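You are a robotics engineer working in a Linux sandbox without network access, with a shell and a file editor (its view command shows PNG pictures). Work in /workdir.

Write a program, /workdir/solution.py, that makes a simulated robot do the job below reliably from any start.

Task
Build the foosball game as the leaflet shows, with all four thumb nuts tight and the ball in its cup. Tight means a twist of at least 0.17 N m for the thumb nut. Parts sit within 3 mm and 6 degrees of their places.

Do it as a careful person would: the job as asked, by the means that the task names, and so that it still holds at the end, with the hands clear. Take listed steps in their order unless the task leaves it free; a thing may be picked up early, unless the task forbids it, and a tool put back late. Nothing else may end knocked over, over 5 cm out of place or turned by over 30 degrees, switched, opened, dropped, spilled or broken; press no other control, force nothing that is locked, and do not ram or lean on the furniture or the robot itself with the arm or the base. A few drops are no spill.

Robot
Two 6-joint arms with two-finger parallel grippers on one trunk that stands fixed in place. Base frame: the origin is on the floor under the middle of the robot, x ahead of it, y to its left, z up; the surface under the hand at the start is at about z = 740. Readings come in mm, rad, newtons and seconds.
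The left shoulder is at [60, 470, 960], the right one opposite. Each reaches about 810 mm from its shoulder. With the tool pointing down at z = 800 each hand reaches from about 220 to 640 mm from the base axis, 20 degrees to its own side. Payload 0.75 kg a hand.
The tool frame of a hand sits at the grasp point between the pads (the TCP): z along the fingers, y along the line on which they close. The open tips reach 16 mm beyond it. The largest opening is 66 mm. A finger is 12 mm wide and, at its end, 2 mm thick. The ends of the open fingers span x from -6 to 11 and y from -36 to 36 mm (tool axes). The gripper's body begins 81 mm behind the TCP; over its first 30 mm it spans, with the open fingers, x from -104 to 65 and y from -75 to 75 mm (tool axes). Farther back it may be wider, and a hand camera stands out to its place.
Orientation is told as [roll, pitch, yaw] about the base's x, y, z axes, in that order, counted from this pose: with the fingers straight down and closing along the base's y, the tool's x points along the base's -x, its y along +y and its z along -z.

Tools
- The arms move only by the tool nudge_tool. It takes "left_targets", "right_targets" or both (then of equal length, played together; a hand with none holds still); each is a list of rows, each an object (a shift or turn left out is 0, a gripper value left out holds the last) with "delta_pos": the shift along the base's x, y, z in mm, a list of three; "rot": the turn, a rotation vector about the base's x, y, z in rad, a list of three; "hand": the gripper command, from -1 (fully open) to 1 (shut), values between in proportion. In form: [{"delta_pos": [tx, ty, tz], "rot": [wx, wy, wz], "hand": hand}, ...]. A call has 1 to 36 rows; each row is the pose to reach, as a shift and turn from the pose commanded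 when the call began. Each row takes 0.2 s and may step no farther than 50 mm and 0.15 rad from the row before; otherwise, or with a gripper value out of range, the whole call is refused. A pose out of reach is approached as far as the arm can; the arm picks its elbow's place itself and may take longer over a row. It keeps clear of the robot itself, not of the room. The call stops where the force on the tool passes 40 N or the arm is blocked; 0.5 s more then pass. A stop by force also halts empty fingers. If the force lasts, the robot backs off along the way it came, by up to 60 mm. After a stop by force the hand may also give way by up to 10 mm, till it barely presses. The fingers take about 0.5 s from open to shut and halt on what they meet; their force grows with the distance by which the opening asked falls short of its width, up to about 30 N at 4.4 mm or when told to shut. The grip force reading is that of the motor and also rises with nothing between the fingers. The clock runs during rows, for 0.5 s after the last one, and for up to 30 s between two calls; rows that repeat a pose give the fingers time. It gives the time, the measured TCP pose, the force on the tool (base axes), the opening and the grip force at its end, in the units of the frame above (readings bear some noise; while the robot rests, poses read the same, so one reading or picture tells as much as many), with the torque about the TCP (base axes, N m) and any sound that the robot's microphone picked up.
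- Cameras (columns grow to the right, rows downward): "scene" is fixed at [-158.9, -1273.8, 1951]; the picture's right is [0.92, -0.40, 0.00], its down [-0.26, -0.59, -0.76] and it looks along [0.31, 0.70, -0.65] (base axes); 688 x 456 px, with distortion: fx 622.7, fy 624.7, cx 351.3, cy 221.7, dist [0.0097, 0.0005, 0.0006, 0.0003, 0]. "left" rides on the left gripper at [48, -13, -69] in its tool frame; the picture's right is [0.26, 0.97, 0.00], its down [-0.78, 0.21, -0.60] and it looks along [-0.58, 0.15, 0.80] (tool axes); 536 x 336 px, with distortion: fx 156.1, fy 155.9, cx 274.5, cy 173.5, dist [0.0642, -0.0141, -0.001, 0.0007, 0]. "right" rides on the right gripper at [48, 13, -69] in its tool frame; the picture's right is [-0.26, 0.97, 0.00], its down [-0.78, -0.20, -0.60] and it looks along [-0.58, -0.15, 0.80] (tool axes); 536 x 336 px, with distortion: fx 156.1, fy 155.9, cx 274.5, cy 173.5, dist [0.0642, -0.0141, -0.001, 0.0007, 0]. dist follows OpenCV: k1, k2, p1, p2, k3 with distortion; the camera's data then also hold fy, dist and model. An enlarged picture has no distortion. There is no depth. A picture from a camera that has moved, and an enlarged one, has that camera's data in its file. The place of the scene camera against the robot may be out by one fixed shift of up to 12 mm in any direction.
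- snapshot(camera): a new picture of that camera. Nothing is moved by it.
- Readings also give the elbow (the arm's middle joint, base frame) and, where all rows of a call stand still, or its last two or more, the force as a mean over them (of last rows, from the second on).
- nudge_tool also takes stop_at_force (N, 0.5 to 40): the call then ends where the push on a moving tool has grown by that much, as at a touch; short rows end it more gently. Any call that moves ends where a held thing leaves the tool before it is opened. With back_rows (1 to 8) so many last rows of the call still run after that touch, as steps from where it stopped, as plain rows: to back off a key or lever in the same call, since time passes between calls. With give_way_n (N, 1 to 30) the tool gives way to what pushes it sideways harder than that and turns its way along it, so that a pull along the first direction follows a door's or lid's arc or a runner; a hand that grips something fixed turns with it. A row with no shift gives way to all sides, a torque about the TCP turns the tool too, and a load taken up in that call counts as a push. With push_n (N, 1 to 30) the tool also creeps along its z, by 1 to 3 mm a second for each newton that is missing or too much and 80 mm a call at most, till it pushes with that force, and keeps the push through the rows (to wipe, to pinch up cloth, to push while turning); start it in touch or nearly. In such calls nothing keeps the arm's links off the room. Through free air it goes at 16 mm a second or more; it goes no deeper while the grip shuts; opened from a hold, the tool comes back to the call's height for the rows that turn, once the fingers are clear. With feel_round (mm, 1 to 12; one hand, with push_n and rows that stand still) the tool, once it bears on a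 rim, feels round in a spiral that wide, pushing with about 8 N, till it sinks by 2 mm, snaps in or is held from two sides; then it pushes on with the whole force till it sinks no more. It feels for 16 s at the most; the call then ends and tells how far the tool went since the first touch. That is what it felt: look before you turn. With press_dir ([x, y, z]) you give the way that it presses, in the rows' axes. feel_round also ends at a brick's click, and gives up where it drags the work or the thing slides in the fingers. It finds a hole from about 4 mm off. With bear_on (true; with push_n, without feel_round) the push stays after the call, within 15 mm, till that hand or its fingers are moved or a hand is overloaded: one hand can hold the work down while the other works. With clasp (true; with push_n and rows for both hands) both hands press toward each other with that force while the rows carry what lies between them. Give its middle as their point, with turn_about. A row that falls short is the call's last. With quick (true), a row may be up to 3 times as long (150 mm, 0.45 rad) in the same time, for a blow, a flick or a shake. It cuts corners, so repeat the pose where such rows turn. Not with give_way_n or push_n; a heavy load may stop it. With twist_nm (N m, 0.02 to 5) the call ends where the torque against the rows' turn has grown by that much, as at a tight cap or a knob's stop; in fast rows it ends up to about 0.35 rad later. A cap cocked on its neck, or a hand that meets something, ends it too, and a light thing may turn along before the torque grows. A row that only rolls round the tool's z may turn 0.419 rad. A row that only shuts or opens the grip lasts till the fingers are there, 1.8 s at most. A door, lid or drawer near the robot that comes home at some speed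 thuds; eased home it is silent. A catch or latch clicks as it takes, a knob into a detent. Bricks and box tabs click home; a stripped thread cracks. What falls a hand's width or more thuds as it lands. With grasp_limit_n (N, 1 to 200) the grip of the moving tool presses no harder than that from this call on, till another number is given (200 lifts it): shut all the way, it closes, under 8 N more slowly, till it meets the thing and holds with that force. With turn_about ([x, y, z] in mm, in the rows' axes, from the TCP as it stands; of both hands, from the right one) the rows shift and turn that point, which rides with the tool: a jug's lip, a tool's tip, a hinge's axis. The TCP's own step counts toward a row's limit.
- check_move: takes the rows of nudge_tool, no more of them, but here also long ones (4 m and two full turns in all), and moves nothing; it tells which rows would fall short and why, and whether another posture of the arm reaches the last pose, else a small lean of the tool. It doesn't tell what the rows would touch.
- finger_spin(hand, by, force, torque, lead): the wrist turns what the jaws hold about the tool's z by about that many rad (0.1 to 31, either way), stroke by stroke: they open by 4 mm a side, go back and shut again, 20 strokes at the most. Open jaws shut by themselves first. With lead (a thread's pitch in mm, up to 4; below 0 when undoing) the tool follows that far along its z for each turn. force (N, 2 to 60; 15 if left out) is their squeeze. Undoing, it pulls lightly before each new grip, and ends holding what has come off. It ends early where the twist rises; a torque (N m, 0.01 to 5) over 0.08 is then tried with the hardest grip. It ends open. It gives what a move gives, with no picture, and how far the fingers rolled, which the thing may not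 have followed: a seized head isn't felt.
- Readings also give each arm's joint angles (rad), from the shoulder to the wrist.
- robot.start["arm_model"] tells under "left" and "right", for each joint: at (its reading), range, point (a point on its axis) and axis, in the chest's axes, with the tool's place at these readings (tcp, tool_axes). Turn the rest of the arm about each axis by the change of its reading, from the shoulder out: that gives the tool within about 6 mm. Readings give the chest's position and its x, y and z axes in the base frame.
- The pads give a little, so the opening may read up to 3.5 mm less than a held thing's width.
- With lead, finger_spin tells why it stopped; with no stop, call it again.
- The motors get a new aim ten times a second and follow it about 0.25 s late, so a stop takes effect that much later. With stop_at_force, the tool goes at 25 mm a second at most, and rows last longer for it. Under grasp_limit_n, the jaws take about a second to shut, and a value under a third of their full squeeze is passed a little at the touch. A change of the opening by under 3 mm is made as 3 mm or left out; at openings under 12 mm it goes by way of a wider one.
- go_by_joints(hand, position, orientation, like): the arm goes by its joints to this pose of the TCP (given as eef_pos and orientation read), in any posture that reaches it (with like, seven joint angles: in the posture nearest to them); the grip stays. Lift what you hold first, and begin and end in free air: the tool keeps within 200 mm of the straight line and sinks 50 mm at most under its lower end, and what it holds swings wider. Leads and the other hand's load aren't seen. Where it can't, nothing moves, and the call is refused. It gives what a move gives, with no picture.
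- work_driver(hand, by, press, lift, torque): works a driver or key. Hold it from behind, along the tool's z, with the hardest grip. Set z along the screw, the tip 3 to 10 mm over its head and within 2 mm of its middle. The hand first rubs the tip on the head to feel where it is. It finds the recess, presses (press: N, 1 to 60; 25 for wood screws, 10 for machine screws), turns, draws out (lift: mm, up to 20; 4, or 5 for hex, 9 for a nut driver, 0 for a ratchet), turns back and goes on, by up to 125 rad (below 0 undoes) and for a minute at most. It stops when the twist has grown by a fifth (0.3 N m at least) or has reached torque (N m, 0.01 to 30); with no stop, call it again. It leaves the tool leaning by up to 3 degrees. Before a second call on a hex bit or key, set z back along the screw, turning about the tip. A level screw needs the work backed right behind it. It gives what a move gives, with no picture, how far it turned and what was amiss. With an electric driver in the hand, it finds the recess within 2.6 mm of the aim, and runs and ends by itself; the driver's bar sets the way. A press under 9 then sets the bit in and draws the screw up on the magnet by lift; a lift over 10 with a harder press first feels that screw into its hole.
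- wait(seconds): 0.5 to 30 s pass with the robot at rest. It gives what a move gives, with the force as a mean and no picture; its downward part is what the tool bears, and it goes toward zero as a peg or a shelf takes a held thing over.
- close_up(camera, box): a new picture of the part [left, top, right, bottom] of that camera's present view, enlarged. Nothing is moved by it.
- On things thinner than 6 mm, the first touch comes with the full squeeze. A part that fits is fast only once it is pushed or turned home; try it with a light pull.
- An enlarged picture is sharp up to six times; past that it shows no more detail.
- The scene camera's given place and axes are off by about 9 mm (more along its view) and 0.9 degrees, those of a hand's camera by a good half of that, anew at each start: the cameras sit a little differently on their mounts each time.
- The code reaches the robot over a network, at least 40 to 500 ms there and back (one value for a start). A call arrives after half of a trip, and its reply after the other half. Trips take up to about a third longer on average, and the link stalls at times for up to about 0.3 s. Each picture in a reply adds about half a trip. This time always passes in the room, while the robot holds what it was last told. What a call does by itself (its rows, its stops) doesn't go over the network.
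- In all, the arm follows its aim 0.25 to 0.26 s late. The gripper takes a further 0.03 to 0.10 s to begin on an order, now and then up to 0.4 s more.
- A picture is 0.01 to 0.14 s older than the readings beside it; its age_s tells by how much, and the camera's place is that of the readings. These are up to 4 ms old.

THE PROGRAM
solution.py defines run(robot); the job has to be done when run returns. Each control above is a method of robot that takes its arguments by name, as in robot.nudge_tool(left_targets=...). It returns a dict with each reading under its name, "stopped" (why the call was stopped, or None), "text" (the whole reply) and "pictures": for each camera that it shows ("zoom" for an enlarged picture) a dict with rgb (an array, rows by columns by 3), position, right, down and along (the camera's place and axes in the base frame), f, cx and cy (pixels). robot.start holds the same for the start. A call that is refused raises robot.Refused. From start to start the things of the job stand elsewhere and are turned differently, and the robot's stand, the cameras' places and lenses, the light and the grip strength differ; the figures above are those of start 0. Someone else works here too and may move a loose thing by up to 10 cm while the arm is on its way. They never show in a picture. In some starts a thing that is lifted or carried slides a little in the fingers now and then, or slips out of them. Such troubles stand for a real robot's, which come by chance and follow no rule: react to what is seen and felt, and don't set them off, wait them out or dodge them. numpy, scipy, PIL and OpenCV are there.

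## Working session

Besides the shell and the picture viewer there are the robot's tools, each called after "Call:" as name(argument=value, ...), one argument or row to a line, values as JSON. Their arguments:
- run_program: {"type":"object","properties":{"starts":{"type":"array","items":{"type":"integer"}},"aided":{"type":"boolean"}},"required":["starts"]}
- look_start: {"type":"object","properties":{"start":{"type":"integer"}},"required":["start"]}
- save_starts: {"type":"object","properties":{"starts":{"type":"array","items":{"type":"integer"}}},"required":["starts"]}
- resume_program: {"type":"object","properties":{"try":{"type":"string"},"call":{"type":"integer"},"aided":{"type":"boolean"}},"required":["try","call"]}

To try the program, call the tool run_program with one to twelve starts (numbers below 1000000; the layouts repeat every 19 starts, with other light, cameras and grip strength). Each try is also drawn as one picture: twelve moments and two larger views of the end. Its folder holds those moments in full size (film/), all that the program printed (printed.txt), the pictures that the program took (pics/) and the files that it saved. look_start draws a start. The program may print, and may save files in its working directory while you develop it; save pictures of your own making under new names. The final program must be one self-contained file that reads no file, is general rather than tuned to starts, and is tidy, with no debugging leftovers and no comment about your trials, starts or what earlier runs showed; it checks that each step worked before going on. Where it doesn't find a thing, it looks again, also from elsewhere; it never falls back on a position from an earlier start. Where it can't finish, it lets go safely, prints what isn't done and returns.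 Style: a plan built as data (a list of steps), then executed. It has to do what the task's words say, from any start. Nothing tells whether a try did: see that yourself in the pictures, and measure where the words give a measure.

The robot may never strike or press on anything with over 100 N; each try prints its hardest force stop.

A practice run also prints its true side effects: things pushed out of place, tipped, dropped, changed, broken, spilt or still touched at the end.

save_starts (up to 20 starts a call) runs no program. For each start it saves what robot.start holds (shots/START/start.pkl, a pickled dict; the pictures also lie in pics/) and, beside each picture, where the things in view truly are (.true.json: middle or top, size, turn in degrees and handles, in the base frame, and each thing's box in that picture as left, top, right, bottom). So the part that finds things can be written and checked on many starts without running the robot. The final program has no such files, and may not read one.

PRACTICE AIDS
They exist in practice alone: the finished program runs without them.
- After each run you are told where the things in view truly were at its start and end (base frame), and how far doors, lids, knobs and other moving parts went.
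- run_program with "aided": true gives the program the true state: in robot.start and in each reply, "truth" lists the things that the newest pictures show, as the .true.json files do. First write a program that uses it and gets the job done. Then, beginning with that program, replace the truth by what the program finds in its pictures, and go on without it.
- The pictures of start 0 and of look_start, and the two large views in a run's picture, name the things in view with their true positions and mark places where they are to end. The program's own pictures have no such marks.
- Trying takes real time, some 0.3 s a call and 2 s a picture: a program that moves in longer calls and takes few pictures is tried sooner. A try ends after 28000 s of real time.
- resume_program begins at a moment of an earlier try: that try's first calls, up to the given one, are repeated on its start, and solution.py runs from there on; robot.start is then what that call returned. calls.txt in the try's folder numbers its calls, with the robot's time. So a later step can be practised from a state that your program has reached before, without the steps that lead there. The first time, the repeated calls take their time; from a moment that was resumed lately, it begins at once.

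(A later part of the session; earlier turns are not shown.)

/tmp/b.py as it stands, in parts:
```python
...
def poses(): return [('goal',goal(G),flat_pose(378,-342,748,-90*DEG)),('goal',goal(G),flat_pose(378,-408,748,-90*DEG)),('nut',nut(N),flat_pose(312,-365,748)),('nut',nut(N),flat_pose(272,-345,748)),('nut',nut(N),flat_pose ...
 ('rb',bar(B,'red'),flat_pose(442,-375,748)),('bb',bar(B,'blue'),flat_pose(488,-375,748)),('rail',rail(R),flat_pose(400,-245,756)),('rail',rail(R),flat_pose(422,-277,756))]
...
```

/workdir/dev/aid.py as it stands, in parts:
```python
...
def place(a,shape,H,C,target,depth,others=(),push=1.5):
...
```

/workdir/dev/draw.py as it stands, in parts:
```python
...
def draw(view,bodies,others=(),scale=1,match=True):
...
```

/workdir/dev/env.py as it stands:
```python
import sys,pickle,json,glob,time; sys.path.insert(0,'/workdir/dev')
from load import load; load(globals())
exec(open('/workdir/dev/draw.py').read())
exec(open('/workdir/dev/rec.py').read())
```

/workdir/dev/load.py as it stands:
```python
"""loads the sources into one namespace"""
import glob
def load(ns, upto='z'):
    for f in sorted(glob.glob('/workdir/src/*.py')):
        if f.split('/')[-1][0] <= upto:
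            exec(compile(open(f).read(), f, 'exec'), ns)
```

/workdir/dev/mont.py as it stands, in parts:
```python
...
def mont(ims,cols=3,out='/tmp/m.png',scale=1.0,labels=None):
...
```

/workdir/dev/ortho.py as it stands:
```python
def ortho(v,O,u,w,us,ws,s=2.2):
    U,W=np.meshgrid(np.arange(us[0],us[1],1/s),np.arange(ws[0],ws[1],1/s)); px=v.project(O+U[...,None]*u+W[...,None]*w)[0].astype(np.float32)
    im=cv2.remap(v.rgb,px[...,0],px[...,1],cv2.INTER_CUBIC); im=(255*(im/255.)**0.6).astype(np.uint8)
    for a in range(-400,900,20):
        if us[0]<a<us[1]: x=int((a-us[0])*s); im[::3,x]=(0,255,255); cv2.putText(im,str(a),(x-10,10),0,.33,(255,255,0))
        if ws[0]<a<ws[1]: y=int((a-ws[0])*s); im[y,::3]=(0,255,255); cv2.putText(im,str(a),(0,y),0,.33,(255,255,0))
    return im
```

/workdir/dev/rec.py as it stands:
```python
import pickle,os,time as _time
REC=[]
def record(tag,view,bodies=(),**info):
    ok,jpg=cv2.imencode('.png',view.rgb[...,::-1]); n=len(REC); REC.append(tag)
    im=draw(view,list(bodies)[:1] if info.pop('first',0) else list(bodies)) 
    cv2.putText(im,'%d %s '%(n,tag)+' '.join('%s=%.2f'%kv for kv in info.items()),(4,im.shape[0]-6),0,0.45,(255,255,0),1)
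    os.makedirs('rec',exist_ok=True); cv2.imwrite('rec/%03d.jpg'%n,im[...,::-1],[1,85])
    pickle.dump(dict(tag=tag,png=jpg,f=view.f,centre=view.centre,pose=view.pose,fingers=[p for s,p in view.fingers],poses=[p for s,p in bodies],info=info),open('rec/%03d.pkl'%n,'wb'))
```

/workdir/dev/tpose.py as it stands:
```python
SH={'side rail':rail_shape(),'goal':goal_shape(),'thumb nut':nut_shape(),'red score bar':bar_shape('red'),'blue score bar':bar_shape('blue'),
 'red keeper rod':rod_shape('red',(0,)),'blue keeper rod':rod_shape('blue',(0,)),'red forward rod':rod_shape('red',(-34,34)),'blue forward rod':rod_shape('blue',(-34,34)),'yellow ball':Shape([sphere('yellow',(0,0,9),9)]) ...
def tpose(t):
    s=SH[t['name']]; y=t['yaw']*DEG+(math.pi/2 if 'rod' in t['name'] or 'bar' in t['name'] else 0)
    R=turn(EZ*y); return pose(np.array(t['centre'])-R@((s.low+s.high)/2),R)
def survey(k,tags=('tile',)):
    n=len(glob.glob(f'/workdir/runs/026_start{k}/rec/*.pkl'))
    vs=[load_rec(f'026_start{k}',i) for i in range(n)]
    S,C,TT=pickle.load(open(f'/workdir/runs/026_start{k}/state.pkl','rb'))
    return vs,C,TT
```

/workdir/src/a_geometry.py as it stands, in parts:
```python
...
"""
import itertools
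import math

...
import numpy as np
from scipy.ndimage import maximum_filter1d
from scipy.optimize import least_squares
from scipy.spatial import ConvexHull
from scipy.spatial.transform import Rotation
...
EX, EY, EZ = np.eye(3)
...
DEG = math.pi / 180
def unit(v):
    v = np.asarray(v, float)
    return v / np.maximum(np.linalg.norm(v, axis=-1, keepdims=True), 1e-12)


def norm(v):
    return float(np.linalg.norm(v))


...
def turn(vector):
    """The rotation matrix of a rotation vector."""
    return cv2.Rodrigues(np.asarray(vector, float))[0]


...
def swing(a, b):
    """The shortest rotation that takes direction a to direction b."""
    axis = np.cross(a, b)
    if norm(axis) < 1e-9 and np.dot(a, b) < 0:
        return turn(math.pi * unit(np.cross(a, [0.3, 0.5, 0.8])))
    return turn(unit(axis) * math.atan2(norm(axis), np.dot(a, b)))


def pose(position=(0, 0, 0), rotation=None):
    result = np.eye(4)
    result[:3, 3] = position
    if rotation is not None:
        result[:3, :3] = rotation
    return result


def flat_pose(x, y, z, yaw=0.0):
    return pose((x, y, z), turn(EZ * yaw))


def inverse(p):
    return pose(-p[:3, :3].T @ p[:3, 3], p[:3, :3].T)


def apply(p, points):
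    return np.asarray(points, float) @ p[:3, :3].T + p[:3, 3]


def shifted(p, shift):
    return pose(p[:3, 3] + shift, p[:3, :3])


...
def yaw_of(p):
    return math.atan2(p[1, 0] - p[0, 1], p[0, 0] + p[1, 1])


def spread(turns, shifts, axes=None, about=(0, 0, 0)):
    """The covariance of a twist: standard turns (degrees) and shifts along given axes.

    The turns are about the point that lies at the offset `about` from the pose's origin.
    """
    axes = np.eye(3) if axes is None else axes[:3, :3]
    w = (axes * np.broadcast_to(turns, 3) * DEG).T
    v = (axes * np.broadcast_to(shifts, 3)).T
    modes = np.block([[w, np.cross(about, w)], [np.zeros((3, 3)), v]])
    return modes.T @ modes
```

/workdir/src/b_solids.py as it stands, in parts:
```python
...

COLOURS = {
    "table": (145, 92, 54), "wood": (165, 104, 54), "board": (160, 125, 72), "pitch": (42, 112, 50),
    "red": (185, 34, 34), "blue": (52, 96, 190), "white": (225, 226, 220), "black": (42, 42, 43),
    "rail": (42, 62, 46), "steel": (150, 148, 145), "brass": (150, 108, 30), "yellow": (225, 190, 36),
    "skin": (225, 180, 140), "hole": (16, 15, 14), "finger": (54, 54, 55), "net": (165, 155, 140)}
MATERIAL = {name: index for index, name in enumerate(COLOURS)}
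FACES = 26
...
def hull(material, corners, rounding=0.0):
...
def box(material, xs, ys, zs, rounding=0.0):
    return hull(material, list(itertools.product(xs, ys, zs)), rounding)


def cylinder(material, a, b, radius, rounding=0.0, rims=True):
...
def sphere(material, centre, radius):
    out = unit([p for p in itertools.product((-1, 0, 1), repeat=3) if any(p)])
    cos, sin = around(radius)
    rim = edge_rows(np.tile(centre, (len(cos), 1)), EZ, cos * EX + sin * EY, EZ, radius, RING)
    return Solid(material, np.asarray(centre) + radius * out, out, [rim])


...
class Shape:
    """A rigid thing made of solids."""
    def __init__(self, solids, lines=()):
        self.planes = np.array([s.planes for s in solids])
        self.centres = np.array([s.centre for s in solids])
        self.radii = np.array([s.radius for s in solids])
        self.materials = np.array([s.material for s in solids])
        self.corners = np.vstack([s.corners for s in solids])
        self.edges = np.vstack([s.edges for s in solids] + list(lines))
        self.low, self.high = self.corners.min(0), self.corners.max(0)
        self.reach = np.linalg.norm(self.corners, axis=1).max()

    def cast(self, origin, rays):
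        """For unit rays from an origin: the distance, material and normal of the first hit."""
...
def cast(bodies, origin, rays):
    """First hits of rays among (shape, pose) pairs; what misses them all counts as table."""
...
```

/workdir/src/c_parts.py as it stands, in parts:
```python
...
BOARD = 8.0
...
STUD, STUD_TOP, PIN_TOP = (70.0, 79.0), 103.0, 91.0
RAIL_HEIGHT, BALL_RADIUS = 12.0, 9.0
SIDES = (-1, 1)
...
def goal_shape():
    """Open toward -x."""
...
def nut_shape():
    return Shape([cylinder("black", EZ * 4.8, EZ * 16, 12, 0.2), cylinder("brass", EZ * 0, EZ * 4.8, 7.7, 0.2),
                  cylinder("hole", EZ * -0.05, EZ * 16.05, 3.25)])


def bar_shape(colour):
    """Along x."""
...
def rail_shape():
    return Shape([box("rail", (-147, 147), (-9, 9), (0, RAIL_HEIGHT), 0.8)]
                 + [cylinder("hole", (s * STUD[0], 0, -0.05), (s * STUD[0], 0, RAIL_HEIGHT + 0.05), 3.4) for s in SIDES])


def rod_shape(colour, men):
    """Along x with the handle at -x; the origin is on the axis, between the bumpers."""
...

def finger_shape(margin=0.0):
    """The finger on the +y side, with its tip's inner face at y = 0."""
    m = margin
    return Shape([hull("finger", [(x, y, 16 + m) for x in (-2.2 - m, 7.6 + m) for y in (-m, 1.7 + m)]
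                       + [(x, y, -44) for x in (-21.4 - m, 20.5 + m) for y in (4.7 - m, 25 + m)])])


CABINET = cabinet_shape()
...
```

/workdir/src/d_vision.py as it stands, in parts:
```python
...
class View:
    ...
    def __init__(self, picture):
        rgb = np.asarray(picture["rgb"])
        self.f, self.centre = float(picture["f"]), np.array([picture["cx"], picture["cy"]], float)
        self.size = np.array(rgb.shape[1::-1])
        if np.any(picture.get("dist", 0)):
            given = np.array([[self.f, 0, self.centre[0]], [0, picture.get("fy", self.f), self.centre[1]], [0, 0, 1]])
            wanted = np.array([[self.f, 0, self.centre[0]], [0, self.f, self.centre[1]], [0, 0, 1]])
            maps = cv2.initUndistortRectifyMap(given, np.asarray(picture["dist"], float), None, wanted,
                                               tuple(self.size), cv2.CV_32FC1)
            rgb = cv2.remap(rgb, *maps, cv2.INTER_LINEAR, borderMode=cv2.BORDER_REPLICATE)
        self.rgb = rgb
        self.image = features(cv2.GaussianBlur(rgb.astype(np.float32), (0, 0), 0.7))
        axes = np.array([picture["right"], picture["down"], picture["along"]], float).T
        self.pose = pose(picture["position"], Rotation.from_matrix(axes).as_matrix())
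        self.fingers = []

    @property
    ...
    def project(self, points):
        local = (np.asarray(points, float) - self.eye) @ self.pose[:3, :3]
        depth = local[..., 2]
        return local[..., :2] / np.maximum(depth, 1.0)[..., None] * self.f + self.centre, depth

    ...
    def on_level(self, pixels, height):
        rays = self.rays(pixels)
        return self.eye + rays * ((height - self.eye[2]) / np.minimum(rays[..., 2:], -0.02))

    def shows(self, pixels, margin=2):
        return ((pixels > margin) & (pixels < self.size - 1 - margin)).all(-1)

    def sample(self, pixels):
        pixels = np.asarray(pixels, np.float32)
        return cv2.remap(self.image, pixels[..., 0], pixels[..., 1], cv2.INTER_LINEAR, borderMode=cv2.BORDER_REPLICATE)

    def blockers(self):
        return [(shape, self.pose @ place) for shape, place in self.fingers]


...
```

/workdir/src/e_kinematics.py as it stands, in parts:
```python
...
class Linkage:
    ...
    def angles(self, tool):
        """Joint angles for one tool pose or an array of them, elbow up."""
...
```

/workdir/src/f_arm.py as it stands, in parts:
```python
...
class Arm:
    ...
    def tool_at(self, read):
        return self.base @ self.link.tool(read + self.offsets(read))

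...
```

View /tmp/m.png

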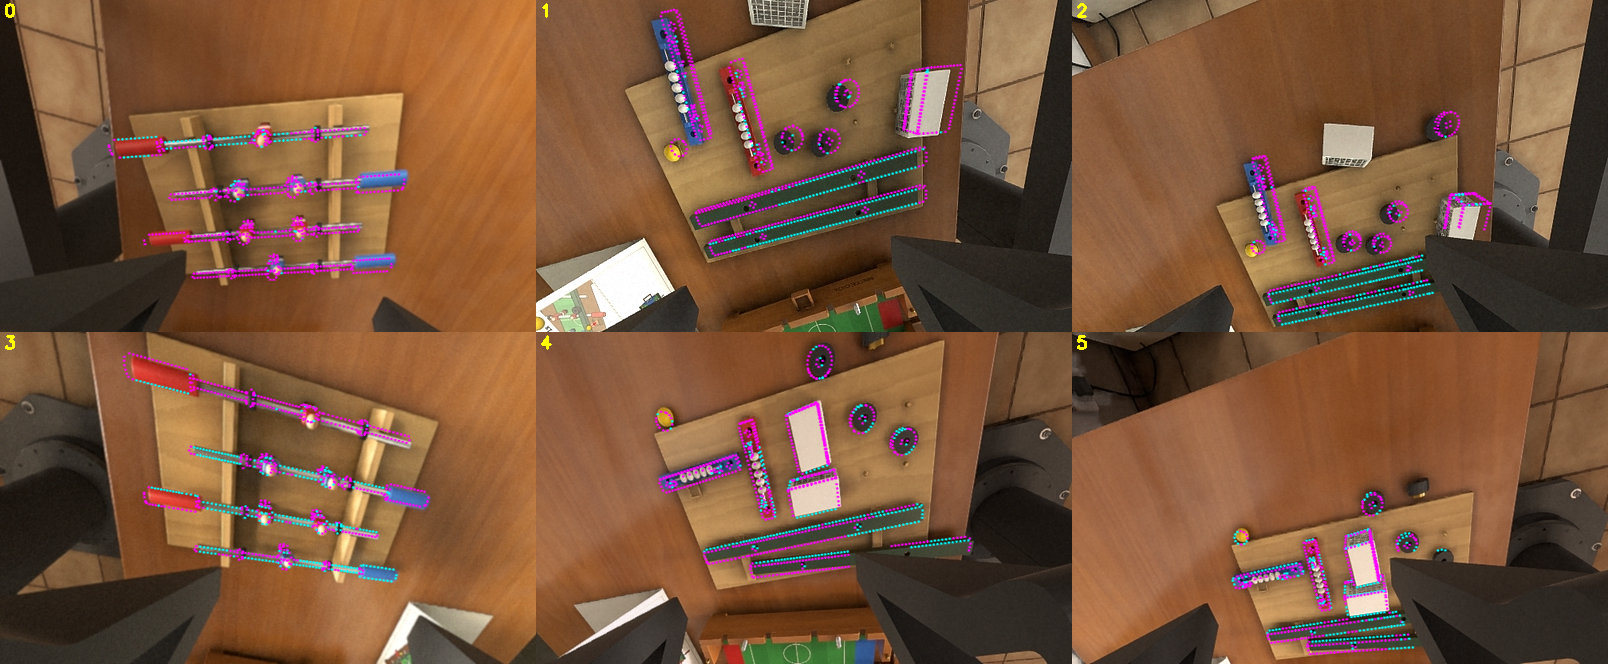

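```bash
cd /workdir; python3 - <<'E'
import re
p='src/b_solids.py'; s=open(p).read()
a=s.index('COLOURS = {'); b=s.index('MATERIAL = ')
s=s[:a]+'''COLOURS = {
    "table": (146, 94, 57), "wood": (150, 95, 52), "board": (156, 122, 72), "pitch": (48, 100, 44),
    "red": (165, 48, 42), "blue": (64, 97, 155), "white": (230, 220, 203), "black": (50, 47, 43),
    "rail": (54, 66, 48), "steel": (150, 143, 133), "brass": (150, 108, 30), "yellow": (202, 165, 43),
    "skin": (225, 170, 130), "hole": (16, 15, 14), "finger": (54, 52, 50), "net": (165, 155, 140)}
'''+s[b:]
s=s.replace("        self.reach = np.linalg.norm(self.corners, axis=1).max()\n","        self.middle, self.reach = (self.low + self.high) / 2, np.linalg.norm(self.corners, axis=1).max()\n")
s=s.rstrip('\n')+'''


def from_above(shape, place, points):
    """The height and material of a shape over points (x, y); -inf where it is not."""
    eye = np.r_[points.mean(0), 2e5]
    rays = unit(np.c_[points, np.full(len(points), place[2, 3])] - eye)
    distance, material, _ = shape.cast(apply(inverse(place), eye), rays @ place[:3, :3])
    return eye[2] + distance * rays[:, 2], material
'''
open(p,'w').write(s)
p='src/a_geometry.py'; s=open(p).read()
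s=s.replace('''def spread(''','''def angle_between(a, b):
    return math.acos(float(np.clip(np.dot(a, b), -1, 1)))


def grid(*axes):
    """All combinations of these coordinates, as rows."""
    return np.stack(np.meshgrid(*axes, indexing="ij"), -1).reshape(-1, len(axes)).astype(float)


def block(low, high):
    """The eight corners of a box."""
    return grid(*zip(low, high))


def spins(count):
    """Evenly spaced turns about z, as poses."""
    return np.array([flat_pose(0, 0, 0, 2 * math.pi * k / count) for k in range(count)])


def spread(''')
open(p,'w').write(s.rstrip('\n')+'\n')
p='src/c_parts.py'; s=open(p).read()
a=s.index('def finger_shape')
s=s[:a]+'''def tray_shape():
    solids = [box("board", (-160, 160), (-109, 109), (0, BOARD), 0.5), box("board", (124, 146), (-51, -29), (7, 13), 0.5)]
    solids += [box("board", (s * 89, s * 101), (33, 98), (7, 16), 0.5) for s in SIDES]
    solids += [cylinder("board", (x, y, 7), (x, y, 20), 2.2) for x in (-128, -83) for y in (-12, -68)]
    return Shape(solids)


def rack_shape():
    return Shape([box("board", (-154, 154), (-104, 104), (0, BOARD), 0.5)]
                 + [box("board", (s * 75, s * 85), (-100, 100), (7, 60), 0.5) for s in SIDES])


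def leaflet_shape():
    """It faces -x and leans back on a flat foot; the origin is under its lower edge."""
    return Shape([hull("white", [(x + d, y, z) for x, z in ((0, 1), (140, 266)) for y in (-210, 210) for d in (0, 4)]),
                  box("net", (4, 190), (-210, 210), (0, 2))])


'''+s[a:]
open(p,'w').write(s.rstrip('\n')+'\n')
E
cat > src/d_kinds.py <<'E'


class Kind:
    """What is known of one sort of thing.

    key: the colour that gives it away. rests: the directions in it that may point up.
    twins: in how many turns about z it is the same. grips: point, closing line, width, cost.
    gates: on its way down to its place, at which height which points must be how well aimed.
    """

    def __init__(self, name, shape, key, count=1, rests=(EZ,), twins=1, grips=(), gates=()):
        self.name, self.shape, self.key, self.count = name, shape, MATERIAL[key], count
        self.rests, self.twins, self.grips, self.gates = unit(rests), spins(twins), grips, gates

    def resting(self, up):
        """Its pose on a level at height 0 with this direction up."""
        rotation = swing(up, EZ)
        return pose(-EZ * (self.shape.corners @ rotation[2]).min(), rotation)


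class Thing:
    """One thing on the table, at the pose where it was last seen."""

    def __init__(self, kind, place):
        self.kind, self.pose = kind, place

    @property
    def body(self):
        return self.kind.shape, self.pose

    @property
    def middle(self):
        return apply(self.pose, self.kind.shape.middle)


def rod_kind(colour, role):
    men = (0,) if role == "keeper" else (-34, 34)
    places = (-40, -30, -20, 22) if role == "keeper" else (-14, -5, 5, 14)
    grips = [(EX * x, turn(EX * roll * DEG) @ EY, 6, 0.015 * abs(x + 20)) for x in places for roll in range(0, 180, 15)]
    return Kind(f"{colour} {role} rod", rod_shape(colour, men), colour, rests=(EZ, EY, -EY), grips=grips,
                gates=[(11.3, [(s * 79, 0, 0, 1, 3.0) for s in SIDES])])


def bar_kind(colour):
    grips = [((x, 0, 7), EY, 16, 0.02 * abs(x)) for x in range(-24, 25, 12)] + [((0, 0, 12), EZ, 24.5, 1.0)]
    return Kind(f"{colour} score bar", bar_shape(colour), colour, rests=(EZ, (0, 1, 0.2)), twins=2, grips=grips,
                gates=[(9.0, [(s * 43, 0, 1, 1, 1.5) for s in SIDES])])


GOAL = Kind("goal", goal_shape(), "white", 2, (EZ, EY, EX),
            grips=[((x, 0, z), EY, 54, 0.02 * abs(x)) for x in (-8, 0, 5, 9) for z in (7, 43)]
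            + [((0, y, z), EX, 32, 0.5 + 0.02 * abs(y)) for y in (-12, 0, 12) for z in (5, 45)]
            + [((0, y, 25), EZ, 50, 1.0) for y in (-15, 15)],
            gates=[(57.0, [(-11, 0, 0, 1, 0.8), (-16, 0, 0, 1, 0.8)]),
                   (8.6, [(16, s * 27, 1, 0, 0.9) for s in SIDES] + [(16, 0, 0, 1, 0.7)])])
RODS = {(colour, role): rod_kind(colour, role) for colour in ("red", "blue") for role in ("keeper", "forward")}
RAIL = Kind("rail", rail_shape(), "rail", 2, twins=2,
            grips=[((x, 0, 7), EY, 18, 0.0005 * x * x) for x in range(-54, 55, 18)],
            gates=[(21.0, [(s * STUD[0], 0, 1, 1, 1.2) for s in SIDES])])
NUT = Kind("thumb nut", nut_shape(), "black", 4, (EZ, (0.74, 0, 0.67), EX, -EZ), 24,
           grips=[(EZ * 10.4, EY, 24, 0.0)], gates=[(3.0, [(0, 0, 1, 1, 0.85)])])
BARS = {colour: bar_kind(colour) for colour in ("red", "blue")}
BALL = Kind("ball", Shape([sphere("yellow", (0, 0, 0), BALL_RADIUS)]), "yellow", twins=24, grips=[((0, 0, 0), EY, 18, 0.0)])
FRAME = Kind("cabinet", CABINET, "pitch")
LEAFLET = Kind("leaflet", leaflet_shape(), "white")
TRAY = Kind("tray", tray_shape(), "board")
RACK = Kind("rack", rack_shape(), "board", twins=2)
PARTS = [RAIL, *BARS.values(), *RODS.values(), GOAL, NUT, BALL]
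E
cd src; mv d_vision.py e_vision.py; mv e_kinematics.py g_kinematics.py; mv f_arm.py h_arm.py; mv g_calibration.py i_calibration.py; ls
```

```text
a_geometry.py
b_solids.py
c_parts.py
d_kinds.py
e_vision.py
g_kinematics.py
h_arm.py
i_calibration.py
```

```bash
cd /workdir; cat > src/f_finding.py <<'E'


# ---------------------------------------------------------------- finding things by their colours

class Colours:
    """How much each pixel of a view looks like each material, from 0 to 1."""

    def __init__(self, view, masks=()):
        self.view = view
        weights = np.float32([1, 1, 0.7]) / 0.09
        image, looks = (view.image - view.tint).astype(np.float32) * weights, LOOKS * weights
        gaps = (looks ** 2).sum(1) - 2 * image @ looks.T
        self.maps = np.exp((gaps.min(-1, keepdims=True) - gaps) / 2).astype(np.float16)
        columns, rows = np.arange(2, view.size[0], 4), np.arange(2, view.size[1], 4)
        owner = cast(view.blockers() + list(masks), view.eye, view.rays(grid(columns, rows)))[3]
        covered = cv2.dilate((owner >= 0).reshape(len(columns), -1).T.astype(np.uint8), np.ones((3, 3)))
        self.free = cv2.resize(covered, tuple(view.size), interpolation=cv2.INTER_NEAREST) == 0

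    def at(self, pixels, materials):
        """The likeness at these pixels, and whether they are in sight."""
        x, y = np.moveaxis(np.clip(pixels + 0.5, 0, self.view.size - 1).astype(int), -1, 0)
        seen = self.view.shows(pixels, 0) & self.free[y, x]
        return self.maps[y, x, materials] * seen, seen

    def seeds(self, material, known):
        """Pixels of this colour that no known thing explains."""
        core = cv2.erode(((self.maps[..., material] > 0.7) & self.free).astype(np.uint8), np.ones((2, 2)))
        pixels = 2.0 * np.argwhere(core[::2, ::2])[:, ::-1]
        _, shown, _, owner = cast(known, self.view.eye, self.view.rays(pixels))
        return pixels[(owner < 0) | (np.linalg.norm(LOOKS[shown] - LOOKS[material], axis=1) > 0.4)]


class Pattern:
    """Points on top of a resting thing with their colours, and a ring round it that lacks its key colour."""

    def __init__(self, kind, up):
        self.rest = kind.resting(up)
        corners = apply(self.rest, kind.shape.corners)[:, :2]
        self.step = float(np.clip(np.ptp(corners, axis=0).min() / 4.5, 4, 12))
        cell = self.step / 4
        xs, ys = (np.arange(low - 3 * self.step, high + 3 * self.step, cell) for low, high in zip(corners.min(0), corners.max(0)))
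        height, material = from_above(kind.shape, self.rest, grid(xs, ys))
        points, solid = np.c_[grid(xs, ys), height], np.isfinite(height)

        def depth(mask):
            return distance_transform_edt(mask.reshape(len(xs), -1)).ravel() * cell

        groups = []
        for shown in np.unique(material[solid]):
            inside = depth(solid & (material == shown))
            if inside.max() >= 2.4 and shown not in UNSURE:
                count = int(np.clip(math.sqrt((inside > 0).sum()) * cell / 2, 5, 30))
                groups.append((scattered(points[inside >= min(inside.max(), self.step) * 0.55], count), shown, 1))
            if shown == kind.key:
                self.anchor = points[np.argmax(np.minimum(inside, 2 * self.step) - 0.02 * np.linalg.norm(points, axis=1).clip(0, 400))]
        gap = depth(~solid)
        ring = scattered(points[(gap > 0.9 * self.step) & (gap < 1.4 * self.step), :2], 28)
        nearest = np.linalg.norm(ring[:, None] - points[solid, :2], axis=2).argmin(1)
        groups.append((np.c_[ring, points[solid, 2][nearest]], kind.key, -1))
        order = np.argsort(np.hstack([np.linspace(0, 1, len(group[0])) for group in groups]), kind="stable")
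        self.points = (np.vstack([group[0] for group in groups]) - self.anchor)[order]
        self.materials, self.signs = (np.hstack([np.full(len(g[0]), g[k]) for g in groups])[order] for k in (1, 2))
        reach = np.linalg.norm(self.points[:, :2], axis=1).max()
        same = len(kind.twins) if up[2] ** 2 > 0.99 and (len(kind.twins) > 2 or norm(self.anchor[:2]) < self.step) else 1
        self.yaws = np.arange(0, 2 * math.pi / same, np.clip(1.2 * self.step / reach, 1.5 * DEG, 30 * DEG))

    def scores(self, colours, anchors, yaws, most=None):
        x, y, z = self.points[:most].T
        cos, sin = np.cos(yaws)[:, None], np.sin(yaws)[:, None]
        points = anchors[:, None] + np.stack([cos * x - sin * y, sin * x + cos * y, z + 0 * cos], -1)
        likeness, seen = np.sum([c.at(c.view.project(points)[0], self.materials[:most]) for c in colours], axis=0, dtype=np.float32)
        mean, inside = (likeness + 0.04) / (seen + 0.1), self.signs[:most] > 0
        return mean[:, inside].mean(1) - 0.6 * mean[:, ~inside].mean(1)

    def guesses(self, colours, seeds, level, near):
        """The best scores with their poses, for a thing that rests at this level."""
        anchors = np.vstack([c.view.on_level(pixels, level + self.anchor[2]) for c, pixels in zip(colours, seeds)])
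        anchors = anchors[np.linalg.norm(anchors[:, :2] - near[0][:2], axis=1) < near[1]]
        anchors = anchors[np.unique(np.rint(anchors[:, :2] / self.step), axis=0, return_index=True)[1]]
        anchors, yaws = np.repeat(anchors, len(self.yaws), 0), np.tile(self.yaws, len(anchors))
        for most, keep in ((10, 4000), (24, 600), (None, 200)):
            scores = np.hstack([self.scores(colours, anchors[k:k + 20000], yaws[k:k + 20000], most)
                                for k in range(0, len(yaws) + 1, 20000)])
            best = np.argsort(-scores)[:keep]
            scores, anchors, yaws = scores[best], anchors[best], yaws[best]
        return [(score, flat_pose(*anchor, yaw) @ shifted(self.rest, -self.anchor))
                for score, anchor, yaw in zip(scores, anchors, yaws)]


UNSURE = [MATERIAL[name] for name in ("steel", "net", "hole", "brass", "skin")]


def scattered(points, count):
    """Some of the points, each as far as can be from those before it."""
    chosen, gaps = [0], np.full(len(points), np.inf)
    while len(chosen) < min(count, len(points)):
        gaps = np.minimum(gaps, np.linalg.norm(points - points[chosen[-1]], axis=1))
        chosen.append(gaps.argmax())
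    return points[chosen]


@functools.lru_cache(maxsize=None)
def patterns(kind):
    return [Pattern(kind, up) for up in kind.rests]


def likeness(colours, kind, place, others):
    """How well the colours in and round a thing's outline agree with this pose, up to 1."""
    hits = misses = spill = 0.0
    for c in colours:
        pixels = c.view.project(apply(place, block(kind.shape.low - 4, kind.shape.high + 4)))[0]
        low, high = np.maximum(pixels.min(0), 0), np.minimum(pixels.max(0), c.view.size)
        if (high - low).min() < 4:
            continue
        stride = max(1.0, math.sqrt(np.prod(high - low) / 5000))
        xs, ys = np.arange(low[0], high[0], stride), np.arange(low[1], high[1], stride)
        _, shown, _, owner = cast([(kind.shape, place)] + list(others), c.view.eye, c.view.rays(grid(xs, ys)))
        value, seen = c.at(grid(xs, ys), np.where(owner == 0, shown, kind.key))
        inside = seen & (owner == 0) & ~np.isin(shown, UNSURE)
        beside = distance_transform_edt((owner != 0).reshape(len(xs), -1)).ravel()
        beside = seen & (owner != 0) & (beside * stride > 1.5) & (beside < 5) & ((owner < 0) | (shown != kind.key))
        hits, misses = hits + value[inside].sum(dtype=float), misses + (1 - value[inside]).sum(dtype=float)
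        spill += value[beside].sum(dtype=float)
    return hits / (hits + misses + spill + 10)


def loose_doubt(kind, place, tilt, yaw, shift, eye):
    """The doubt about a thing's pose: tilt and yaw in degrees, a shift in mm, and twice that toward the eye."""
    turns = np.minimum([tilt, tilt, yaw], 6 * shift / kind.shape.reach / DEG)
    middle = apply(place, kind.shape.middle)
    return (spread(turns, shift, about=middle - place[:3, 3])
            + spread(0, (0, 0, 2 * shift), axes=swing(EZ, unit(eye - middle))))


def find(kind, colours, known, levels=(0, 14, 28), near=(EZ, 1100), tries=3):
    """The best-looking thing of this kind that isn't among the known bodies: its quality and pose."""
    seeds = [c.seeds(kind.key, known) for c in colours]
    guesses = [(score - 0.03 * (pattern is not patterns(kind)[0]), place) for pattern in patterns(kind) for level in levels
               for score, place in pattern.guesses(colours, seeds, TABLE + level, near)]
    guesses.sort(key=lambda guess: -guess[0])
    views, probes = [c.view for c in colours], block(kind.shape.low, kind.shape.high)
    tried, best = [], (0.0, None)
    for score, place in guesses:
        if len(tried) == tries or score < max(0.3, guesses[0][0] - 0.3):
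            break
        middle = apply(place, kind.shape.middle)
        if any(norm(middle - apply(p, kind.shape.middle)) < 20 and (p[:3, :3].T @ place[:3, :3])[2, 2] > 0.8
               and (len(kind.twins) > 1 or p[:3, 0] @ place[:3, 0] > 0.7) for p in tried):
            continue
        tried.append(place)
        eye = min((view.eye for view in views), key=lambda e: norm(e - middle))
        found = fit(views, kind.shape, place, loose_doubt(kind, place, 8, 8, 0.6 * patterns(kind)[0].step, eye), known)
        quality = math.sqrt(found.share * likeness(colours, kind, found.pose, known))
        record("guess", views[0], score=score, share=found.share, quality=quality, kind=kind, pose=found.pose)
        if quality > best[0]:
            best = quality, found.pose
    return best
E
python3 - <<'E'
p='/workdir/src/a_geometry.py'; s=open(p).read()
s=s.replace("import itertools\n","import functools\nimport itertools\n").replace("from scipy.ndimage import maximum_filter1d\nfrom scipy.optimize import least_squares\n","from scipy.ndimage import distance_transform_edt, maximum_filter1d\n")
open(p,'w').write(s)
p='/workdir/src/e_vision.py'; s=open(p).read()
s=s.replace("        self.fingers = []\n","        self.fingers, self.tint = [], np.zeros(3)\n")
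open(p,'w').write(s)
E
cat > dev/t_find.py <<'E'
exec(open('/workdir/dev/env.py').read()); exec(open('/workdir/dev/tpose.py').read())
G=[]
def record(tag,v,**k): G.append(k)
NAME={'side rail':'rail','yellow ball':'ball'}
def tint_of(v,C):
    g=grid(np.arange(4,v.size[0]-4,6),np.arange(4,v.size[1]-4,6)); _,m,n,o=cast([(CABINET,C)]+v.blockers(),v.eye,v.rays(g)); f=v.sample(g[None])[0]
    return np.mean([np.median(f[(o==0)&(m==MATERIAL[k])&(n[:,2]>0.7)],0)-LOOKS[MATERIAL[k]] for k in('pitch','wood')],0)
ims=[]
for k in map(int,sys.argv[1].split(',')):
  vs,C,TT=survey(k); T=[v for v in vs if v.tag=='tile']; cabv=[v for v in vs if v.tag=='cabinet']
  for s in(0,1):
    t=np.mean([tint_of(v,v.poses[0]) for v in cabv[6*s:6*s+6]],0)
    for v in T[2*s:2*s+2]+cabv[6*s:6*s+6]: v.tint=t
  t0=time.time(); known=[(CABINET,C)]
  W=[v for v in vs if v.tag=='wide']; W[0].tint=T[0].tint; W[1].tint=T[2].tint
  q,L=find(LEAFLET,[Colours(v) for v in T+W],known,(0,)); out='%d leaf %.2f %s'%(k,q,None if L is None else (*L[:3,3].round(),round(yaw_of(L)/DEG)))
  masks=[(LEAFLET.shape,L)] if L is not None else []
  cs=[Colours(v,masks) for v in T]; found=[]; known+=masks
  for kind in PARTS+[TRAY,RACK]:
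    for n in range(kind.count+(kind in PARTS)):
      G.clear(); q,P=find(kind,cs,known,(0,14,28) if kind in PARTS else (0,))
      e=''
      if P is not None:
        mid=apply(P,kind.shape.middle); c=[np.array(t['centre']) for t in TT if NAME.get(t['name'],t['name'])==kind.name]
        if c: e='/%d'%min(norm(x-mid) for x in c)
        else: e='@%d,%d'%tuple(mid[:2])
        if n<kind.count: known.append((kind.shape,P)); found.append((kind.shape,P))
      out+=' %s%.2f%s'%((''.join(w[0] for w in kind.name.split())+':') if n==0 else '' if n<kind.count else '!',q,e)
  print(out,'t%.0f'%(time.time()-t0))
  ims+=[draw(v,found+masks) for v in T]
mont(ims,cols=4,scale=0.76)
E
python3 dev/t_find.py 0,1,3,9
```

```text
0 leaf 0.54 (np.float64(758.0), np.float64(-801.0), np.float64(756.0), 90) r:0.91/2 0.88/1 !0.68/70 rsb:0.72/2 !0.57/13 bsb:0.74/2 !0.65/4 rkr:0.77/3 !0.66/105 rfr:0.71/2 !0.21/206 bkr:0.73/2 !0.71/218 bfr:0.77/3 !0.37/224 g:0.90/2 0.91/3 !0.45/616 tn:0.91/4 0.90/14 0.90/2 0.81/2 !0.81/1 b:0.89/2 !0.87/375 t:0.87@398,-332 r:0.71@393,304 t35
1 leaf 0.57 (np.float64(810.0), np.float64(-740.0), np.float64(754.0), 95) r:0.91/4 0.90/5 !0.64/70 rsb:0.67/3 !0.58/20 bsb:0.75/2 !0.61/25 rkr:0.80/5 !0.69/103 rfr:0.75/5 !0.11/219 bkr:0.79/3 !0.64/106 bfr:0.79/3 !0.57/5 g:0.87/1 0.84/2 !0.84/4 tn:0.87/6 0.89/5 0.90/4 0.83/3 !0.77/3 b:0.85/4 !0.00 t:0.80@465,357 r:0.57@391,-285 t38
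3 leaf 0.56 (np.float64(825.0), np.float64(-779.0), np.float64(763.0), 95) r:0.87/10 0.82/4 !0.73/68 rsb:0.74/11 !0.72/11 bsb:0.78/12 !0.61/16 rkr:0.77/5 !0.66/104 rfr:0.72/6 !0.31/514 bkr:0.76/9 !0.66/107 bfr:0.76/9 !0.75/9 g:0.78/11 0.44/322 !0.70/693 tn:0.93/10 0.91/11 0.85/9 0.91/35 !0.84/13 b:0.90/11 !0.81/368 t:0.81@454,302 r:0.50@460,-336 t40
9 leaf 0.53 (np.float64(1015.0), np.float64(-59.0), np.float64(732.0), 78) r:0.83/3 0.66/46 !0.86/4 rsb:0.66/3 !0.61/4 bsb:0.66/5 !0.67/4 rkr:0.78/6 !0.66/106 rfr:0.71/3 !0.49/12 bkr:0.76/102 !0.73/3 bfr:0.58/6 !0.71/11 g:0.88/4 0.88/3 !0.36/387 tn:0.92/3 0.93/3 0.84/5 0.85/2 !0.84/4 b:0.81/7 !0.00 t:0.68@559,318 r:0.80@561,319 t37
```

```bash
cd /workdir; python3 - <<'E'
p='/workdir/src/f_finding.py'; s=open(p).read()
a=s.index('    def seeds(self'); b=s.index('class Pattern')
s=s[:a]+'''    def patch(self, shape, place, most):
        """A grid of pixels over a body, as columns and rows."""
        pixels = self.view.project(apply(place, block(shape.low - 4, shape.high + 4)))[0]
        low, high = np.clip(pixels.min(0), 0, self.view.size), np.clip(pixels.max(0), 0, self.view.size)
        stride = int(math.sqrt(np.prod(high - low) / most)) + 1
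        return [np.arange(int(a), int(b), stride) for a, b in zip(low, high)], stride

    def claim(self, shape, place):
        """Takes away the colours that this body explains."""
        (xs, ys), stride = self.patch(shape, place, 20000)
        _, shown, _, owner = cast([(shape, place)], self.view.eye, self.view.rays(grid(xs, ys)))
        for material in np.unique(shown[owner == 0]):
            mask = np.zeros(self.free.shape, np.uint8)
            x, y = grid(xs, ys)[(owner == 0) & (shown == material)].astype(int).T
            mask[y, x] = 1
            self.maps[cv2.dilate(mask, np.ones((stride + 3, stride + 3))) > 0, material] = 0

    def seeds(self, material):
        core = cv2.erode(((self.maps[..., material] > 0.7) & self.free).astype(np.uint8), np.ones((2, 2)))
        return 2.0 * np.argwhere(core[::2, ::2])[:, ::-1]


'''+s[b:]
a=s.index('def likeness'); b=s.index('def loose_doubt')
s=s[:a]+'''def likeness(colours, kind, place, others):
    """How well the colours in and round a thing's outline agree with this pose, up to 1.

    Every patch of the thing counts alike, however small it shows.
    """
    values, cells, spill = [np.zeros(0)], [np.zeros((0, 3))], 0.0
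    for c in colours:
        (xs, ys), stride = c.patch(kind.shape, place, 6000)
        if min(len(xs), len(ys)) < 3:
            continue
        rays = c.view.rays(grid(xs, ys))
        distance, shown, _, owner = cast([(kind.shape, place)] + list(others), c.view.eye, rays)
        value, seen = c.at(grid(xs, ys), np.where(owner == 0, shown, kind.key))
        inside = seen & (owner == 0) & ~np.isin(shown, UNSURE)
        beside = distance_transform_edt((owner != 0).reshape(len(xs), -1)).ravel()
        beside = seen & (beside * stride > 1.5) & (beside < 5) & ((owner < 0) | (shown != kind.key))
        spill += value[beside].sum(dtype=float)
        points = apply(inverse(place), c.view.eye + rays[inside] * distance[inside, None])
        values.append(value[inside])
        cells.append(np.c_[np.rint(points[:, :2] / (kind.shape.reach / 4)), shown[inside] == kind.key])
    values, cell = np.hstack(values), np.unique(np.vstack(cells), axis=0, return_inverse=True)[1].ravel()
    counts = np.bincount(cell)
    weights = np.minimum(counts, 25)
    return float(np.bincount(cell, values) / counts @ weights / (weights.sum() + 5) * len(values) / (len(values) + spill + 1))


'''+s[b:]
s=s.replace("c.seeds(kind.key, known)","c.seeds(kind.key)").replace("    views, probes = [c.view for c in colours], block(kind.shape.low, kind.shape.high)\n","    views = [c.view for c in colours]\n")
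s+='''

def find_all(kinds, colours, known):
    """One thing for each kind of the list, as far as they show; the surest takes its pixels first."""
    kinds, known, things, offers = list(kinds), list(known), [], {}
    while kinds:
        offers = {kind: offers.get(kind) or find(kind, colours, known) for kind in set(kinds)}
        kind = max(offers, key=lambda k: offers[k][0])
        quality, place = offers[kind]
        if quality < 0.55:
            break
        things.append(Thing(kind, place))
        record("found", None, kind=kind, quality=quality, pose=place)
        kinds.remove(kind)
        known.append(things[-1].body)
        for c in colours:
            c.claim(*known[-1])
        offers = {other: offer for other, offer in offers.items() if other.key != kind.key}
    return things
'''
open(p,'w').write(s)
E
cat > dev/t_find.py <<'E'
exec(open('/workdir/dev/env.py').read()); exec(open('/workdir/dev/tpose.py').read())
G=[]
def record(tag,v,**k): G.append((tag,k))
NAME={'side rail':'rail','yellow ball':'ball'}
def tint_of(v,C):
    g=grid(np.arange(4,v.size[0]-4,6),np.arange(4,v.size[1]-4,6)); _,m,n,o=cast([(CABINET,C)]+v.blockers(),v.eye,v.rays(g)); f=v.sample(g[None])[0]
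    return np.mean([np.median(f[(o==0)&(m==MATERIAL[k])&(n[:,2]>0.7)],0)-LOOKS[MATERIAL[k]] for k in('pitch','wood')],0)
def arms_of(k):
    class R: start=pickle.load(open(f'/workdir/shots/{k}/start.pkl','rb'))
    arms=[Arm(R,h) for h in('left','right')]
    for a,s in zip(arms,pickle.load(open(f'/workdir/runs/026_start{k}/state.pkl','rb'))[0]): a.errors,a.error_doubt,a.aim,a.slack,a.given_mount=s
    return arms
ims=[]
def brief(kind,q,P,TT):
    if P is None: return ' none'
    mid=apply(P,kind.shape.middle); c=[np.array(t['centre']) for t in TT if NAME.get(t['name'],t['name'])==kind.name]
    return ' %s:%.2f%s'%(''.join(w[0] for w in kind.name.split()),q,'/%d'%min(norm(x-mid) for x in c) if c else '@%d,%d,%d|%d'%(*P[:3,3],yaw_of(P)/DEG))
if __name__=='__main__':
 for k in map(int,sys.argv[1].split(',')):
  vs,C,TT=survey(k); T=[v for v in vs if v.tag=='tile']; cabv=[v for v in vs if v.tag=='cabinet']; arms=arms_of(k); O=[vs[1],vs[3]]
  q,P=find(FRAME,[Colours(O[0])],[],(0,)); out='%d'%k+brief(FRAME,q,P,TT)+' (%d,%d|%d)'%(*C[:2,3],yaw_of(C)/DEG)
  for s in(0,1):
    t=np.mean([tint_of(v,v.poses[0]) for v in cabv[6*s:6*s+6]],0); a=arms[s]
    for v in T[2*s:2*s+2]+[O[s]]: v.tint=t
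    O[s].pose=a.tool_at(a.link.angles(O[s].pose@inverse(a.given_mount)))@a.mount
  t0=time.time(); known=[(CABINET,C)]
  q,L=find(LEAFLET,[Colours(v) for v in O+T],known,(0,),(C[:3,3]+EX*300,330)); out+=brief(LEAFLET,q,L,TT)
  masks=[(LEAFLET.shape,L)] if L is not None else []
  cs=[Colours(v,masks) for v in T]; known+=masks
  for c in cs: c.claim(CABINET,C)
  G.clear(); found=find_all([k_ for k_ in PARTS for _ in range(k_.count)],cs,known); known+=[t.body for t in found]
  out+=' n=%d'%len(found)+''.join(brief(g['kind'],g['quality'],g['pose'],TT) for tag,g in G if tag=='found')+' || '
  for kind in PARTS: out+=' %.2f'%find(kind,cs,known)[0]
  for kind,on in((RACK,[t for t in found if 'rod' in t.kind.name]),(TRAY,[t for t in found if 'rod' not in t.kind.name])):
    q,P=find(kind,cs,known,(0,),(np.median([t.middle for t in on],0),200)); out+=brief(kind,q,P,TT); known.append((kind.shape,P))
  print(out,'t%.0f'%(time.time()-t0))
  ims+=[draw(v,known[1:]) for v in (O[0],T[1],T[2],T[3])]
 mont(ims,cols=4,scale=0.76,out=sys.argv[2] if len(sys.argv)>2 else '/tmp/m.png')
E
export OMP_NUM_THREADS=1; python3 dev/t_find.py 0,1,3,9 & python3 dev/t_find.py 4,6,10,12 /tmp/m2.png; wait
```

```text
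4 c:0.83@481,-51,734|165 (482,-64|170) l:0.60@707,44,739|2 n=15 tn:0.93/2 tn:0.93/1 tn:0.95/5 tn:0.89/1 g:0.89/2 g:0.92/3 r:0.86/2 r:0.85/1 b:0.84/3 rkr:0.76/4 bkr:0.72/3 rsb:0.72/2 rfr:0.70/2 bsb:0.69/1 bfr:0.67/1 ||  0.00 0.00 0.00 0.00 0.00 0.00 0.00 0.16 0.00 0.00 r:0.74@440,288,736|0 t:0.39@327,-349,736|8 t37
6 c:0.81@444,59,723|7 (437,65|7) l:0.74@655,58,743|-2 n=14 tn:0.96/3 tn:0.93/3 r:0.92/8 r:0.87/7 tn:0.87/5 tn:0.84/7 b:0.84/16 g:0.80/2 bfr:0.75/4 bkr:0.75/3 g:0.74/16 rkr:0.74/3 bsb:0.66/7 rfr:0.63/5 ||  0.00 0.55 0.00 0.29 0.24 0.00 0.00 0.00 0.37 0.00 r:0.71@377,353,734|174 t:0.73@400,-283,738|0 t42
10 c:0.83@548,-70,747|-89 (548,-64|-87) l:0.74@759,-143,736|-2 n=15 tn:0.89/1 tn:0.92/0 tn:0.91/3 r:0.87/4 b:0.86/2 r:0.84/2 g:0.84/4 g:0.84/4 tn:0.77/2 bkr:0.74/3 bfr:0.73/3 rkr:0.72/4 rfr:0.65/4 bsb:0.63/1 rsb:0.60/6 ||  0.21 0.00 0.00 0.00 0.00 0.00 0.00 0.18 0.40 0.00 r:0.59@489,256,731|-4 t:0.86@500,-379,740|0 t35
12 c:0.80@552,124,724|-10 (575,122|-10) l:0.44@808,29,736|1 n=15 tn:0.93/5 tn:0.92/5 tn:0.93/3 tn:0.93/6 b:0.88/7 r:0.86/4 r:0.86/4 g:0.85/3 g:0.87/3 rkr:0.77/9 bkr:0.74/6 bfr:0.71/8 rfr:0.67/4 rsb:0.65/4 bsb:0.63/4 ||  0.00 0.00 0.00 0.00 0.00 0.00 0.00 0.69 0.49 0.00 r:0.75@561,482,731|0 t:0.82@558,-174,740|0 t35
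0 c:0.80@444,-17,730|-179 (445,-21|-179) l:0.76@656,-57,741|-3 n=15 tn:0.91/2 tn:0.91/14 tn:0.90/2 r:0.89/2 tn:0.89/2 b:0.88/2 r:0.88/1 g:0.87/2 g:0.89/3 rkr:0.74/3 bkr:0.67/2 bfr:0.66/3 rfr:0.64/2 bsb:0.64/2 rsb:0.62/2 ||  0.34 0.00 0.00 0.00 0.00 0.00 0.00 0.45 0.53 0.00 r:0.70@396,303,736|0 t:0.87@398,-332,739|179 t36
1 c:0.84@466,-1,742|-16 (467,16|-15) l:0.73@681,37,740|1 n=15 r:0.90/4 r:0.90/5 tn:0.87/6 tn:0.89/5 tn:0.90/4 b:0.86/4 g:0.85/1 g:0.83/2 bfr:0.76/3 bkr:0.75/3 tn:0.75/3 rkr:0.73/5 rfr:0.68/5 bsb:0.66/2 rsb:0.56/3 ||  0.00 0.00 0.00 0.00 0.00 0.00 0.00 0.00 0.52 0.00 r:0.75@466,363,756|178 t:0.89@448,-280,739|179 t38
3 c:0.84@458,-63,741|9 (476,-47|6) l:0.38@814,-67,735|179 n=15 tn:0.93/10 b:0.91/11 tn:0.91/11 tn:0.92/32 r:0.88/10 r:0.85/10 tn:0.84/9 g:0.79/692 g:0.75/11 bsb:0.74/12 rkr:0.73/5 bfr:0.70/9 bkr:0.70/9 rfr:0.67/6 rsb:0.66/11 ||  0.00 0.00 0.00 0.00 0.00 0.00 0.00 0.68 0.44 0.84 r:0.73@457,308,735|18 t:0.78@460,-328,740|-179 t42
9 c:0.74@569,-96,738|170 (600,-80|173) l:0.48@806,21,738|0 n=15 tn:0.92/3 tn:0.94/3 g:0.85/4 g:0.85/3 tn:0.84/5 b:0.83/7 tn:0.82/4 r:0.80/3 r:0.80/5 rkr:0.75/6 bkr:0.67/3 bfr:0.67/7 rfr:0.63/3 rsb:0.58/3 bsb:0.57/5 ||  0.00 0.00 0.00 0.00 0.00 0.00 0.00 0.36 0.25 0.00 r:0.74@559,319,742|2 t:0.53@552,-363,744|0 t37
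```

View /tmp/m2.png

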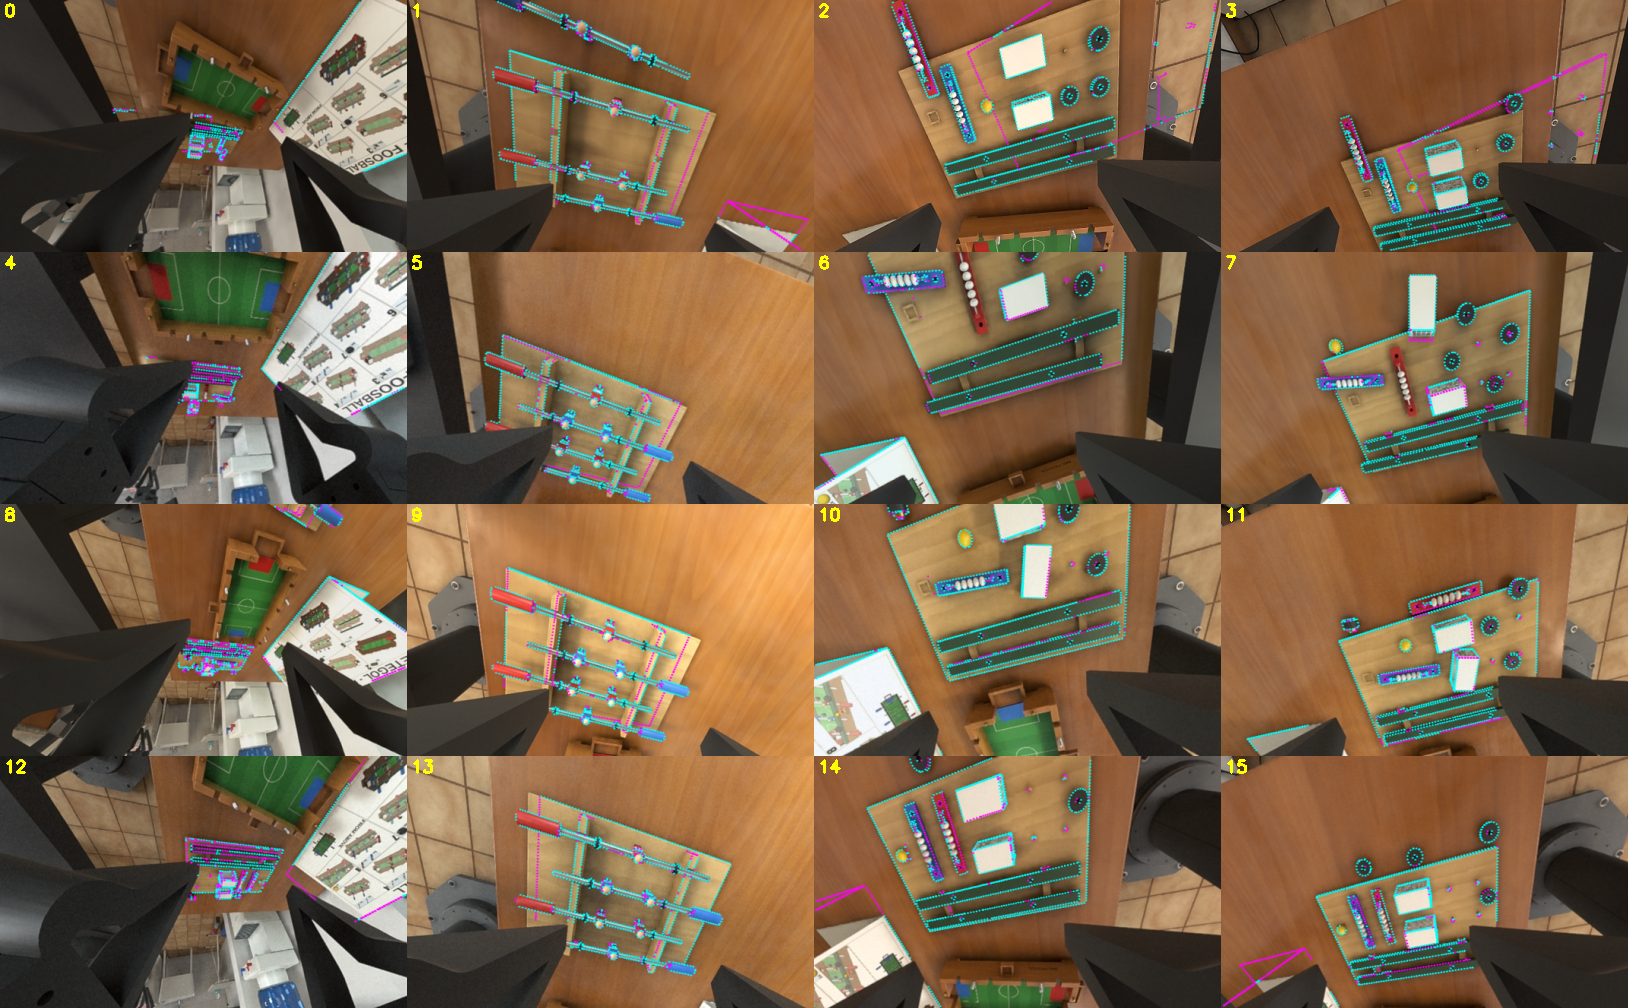

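```bash
cd /workdir; cat > /tmp/a.py <<'E'
exec(open('/workdir/dev/env.py').read()); exec(open('/workdir/dev/tpose.py').read()); exec(open('/workdir/dev/ortho.py').read())
vs,C,TT=survey(12); T=[v for v in vs if v.tag=='tile']
r=[t['centre'] for t in TT if 'rod' in t['name']]; print(r)
O=np.array([561,482,748.])
ims=[ortho(T[1],O,EX,-EY,(-180,180),(-130,130),1.5),ortho(T[1],O+EZ*52,EX,-EY,(-180,180),(-130,130),1.5),ortho(T[2],np.array([558,-174,748.]),EX,-EY,(-180,180),(-130,130),1.5)]
mont(ims,cols=3)
E
python3 /tmp/a.py
```

```text
[[528.0, 564.0, 787.0], [575.0, 511.0, 787.0], [529.0, 459.0, 787.0], [576.0, 406.0, 787.0]]
```

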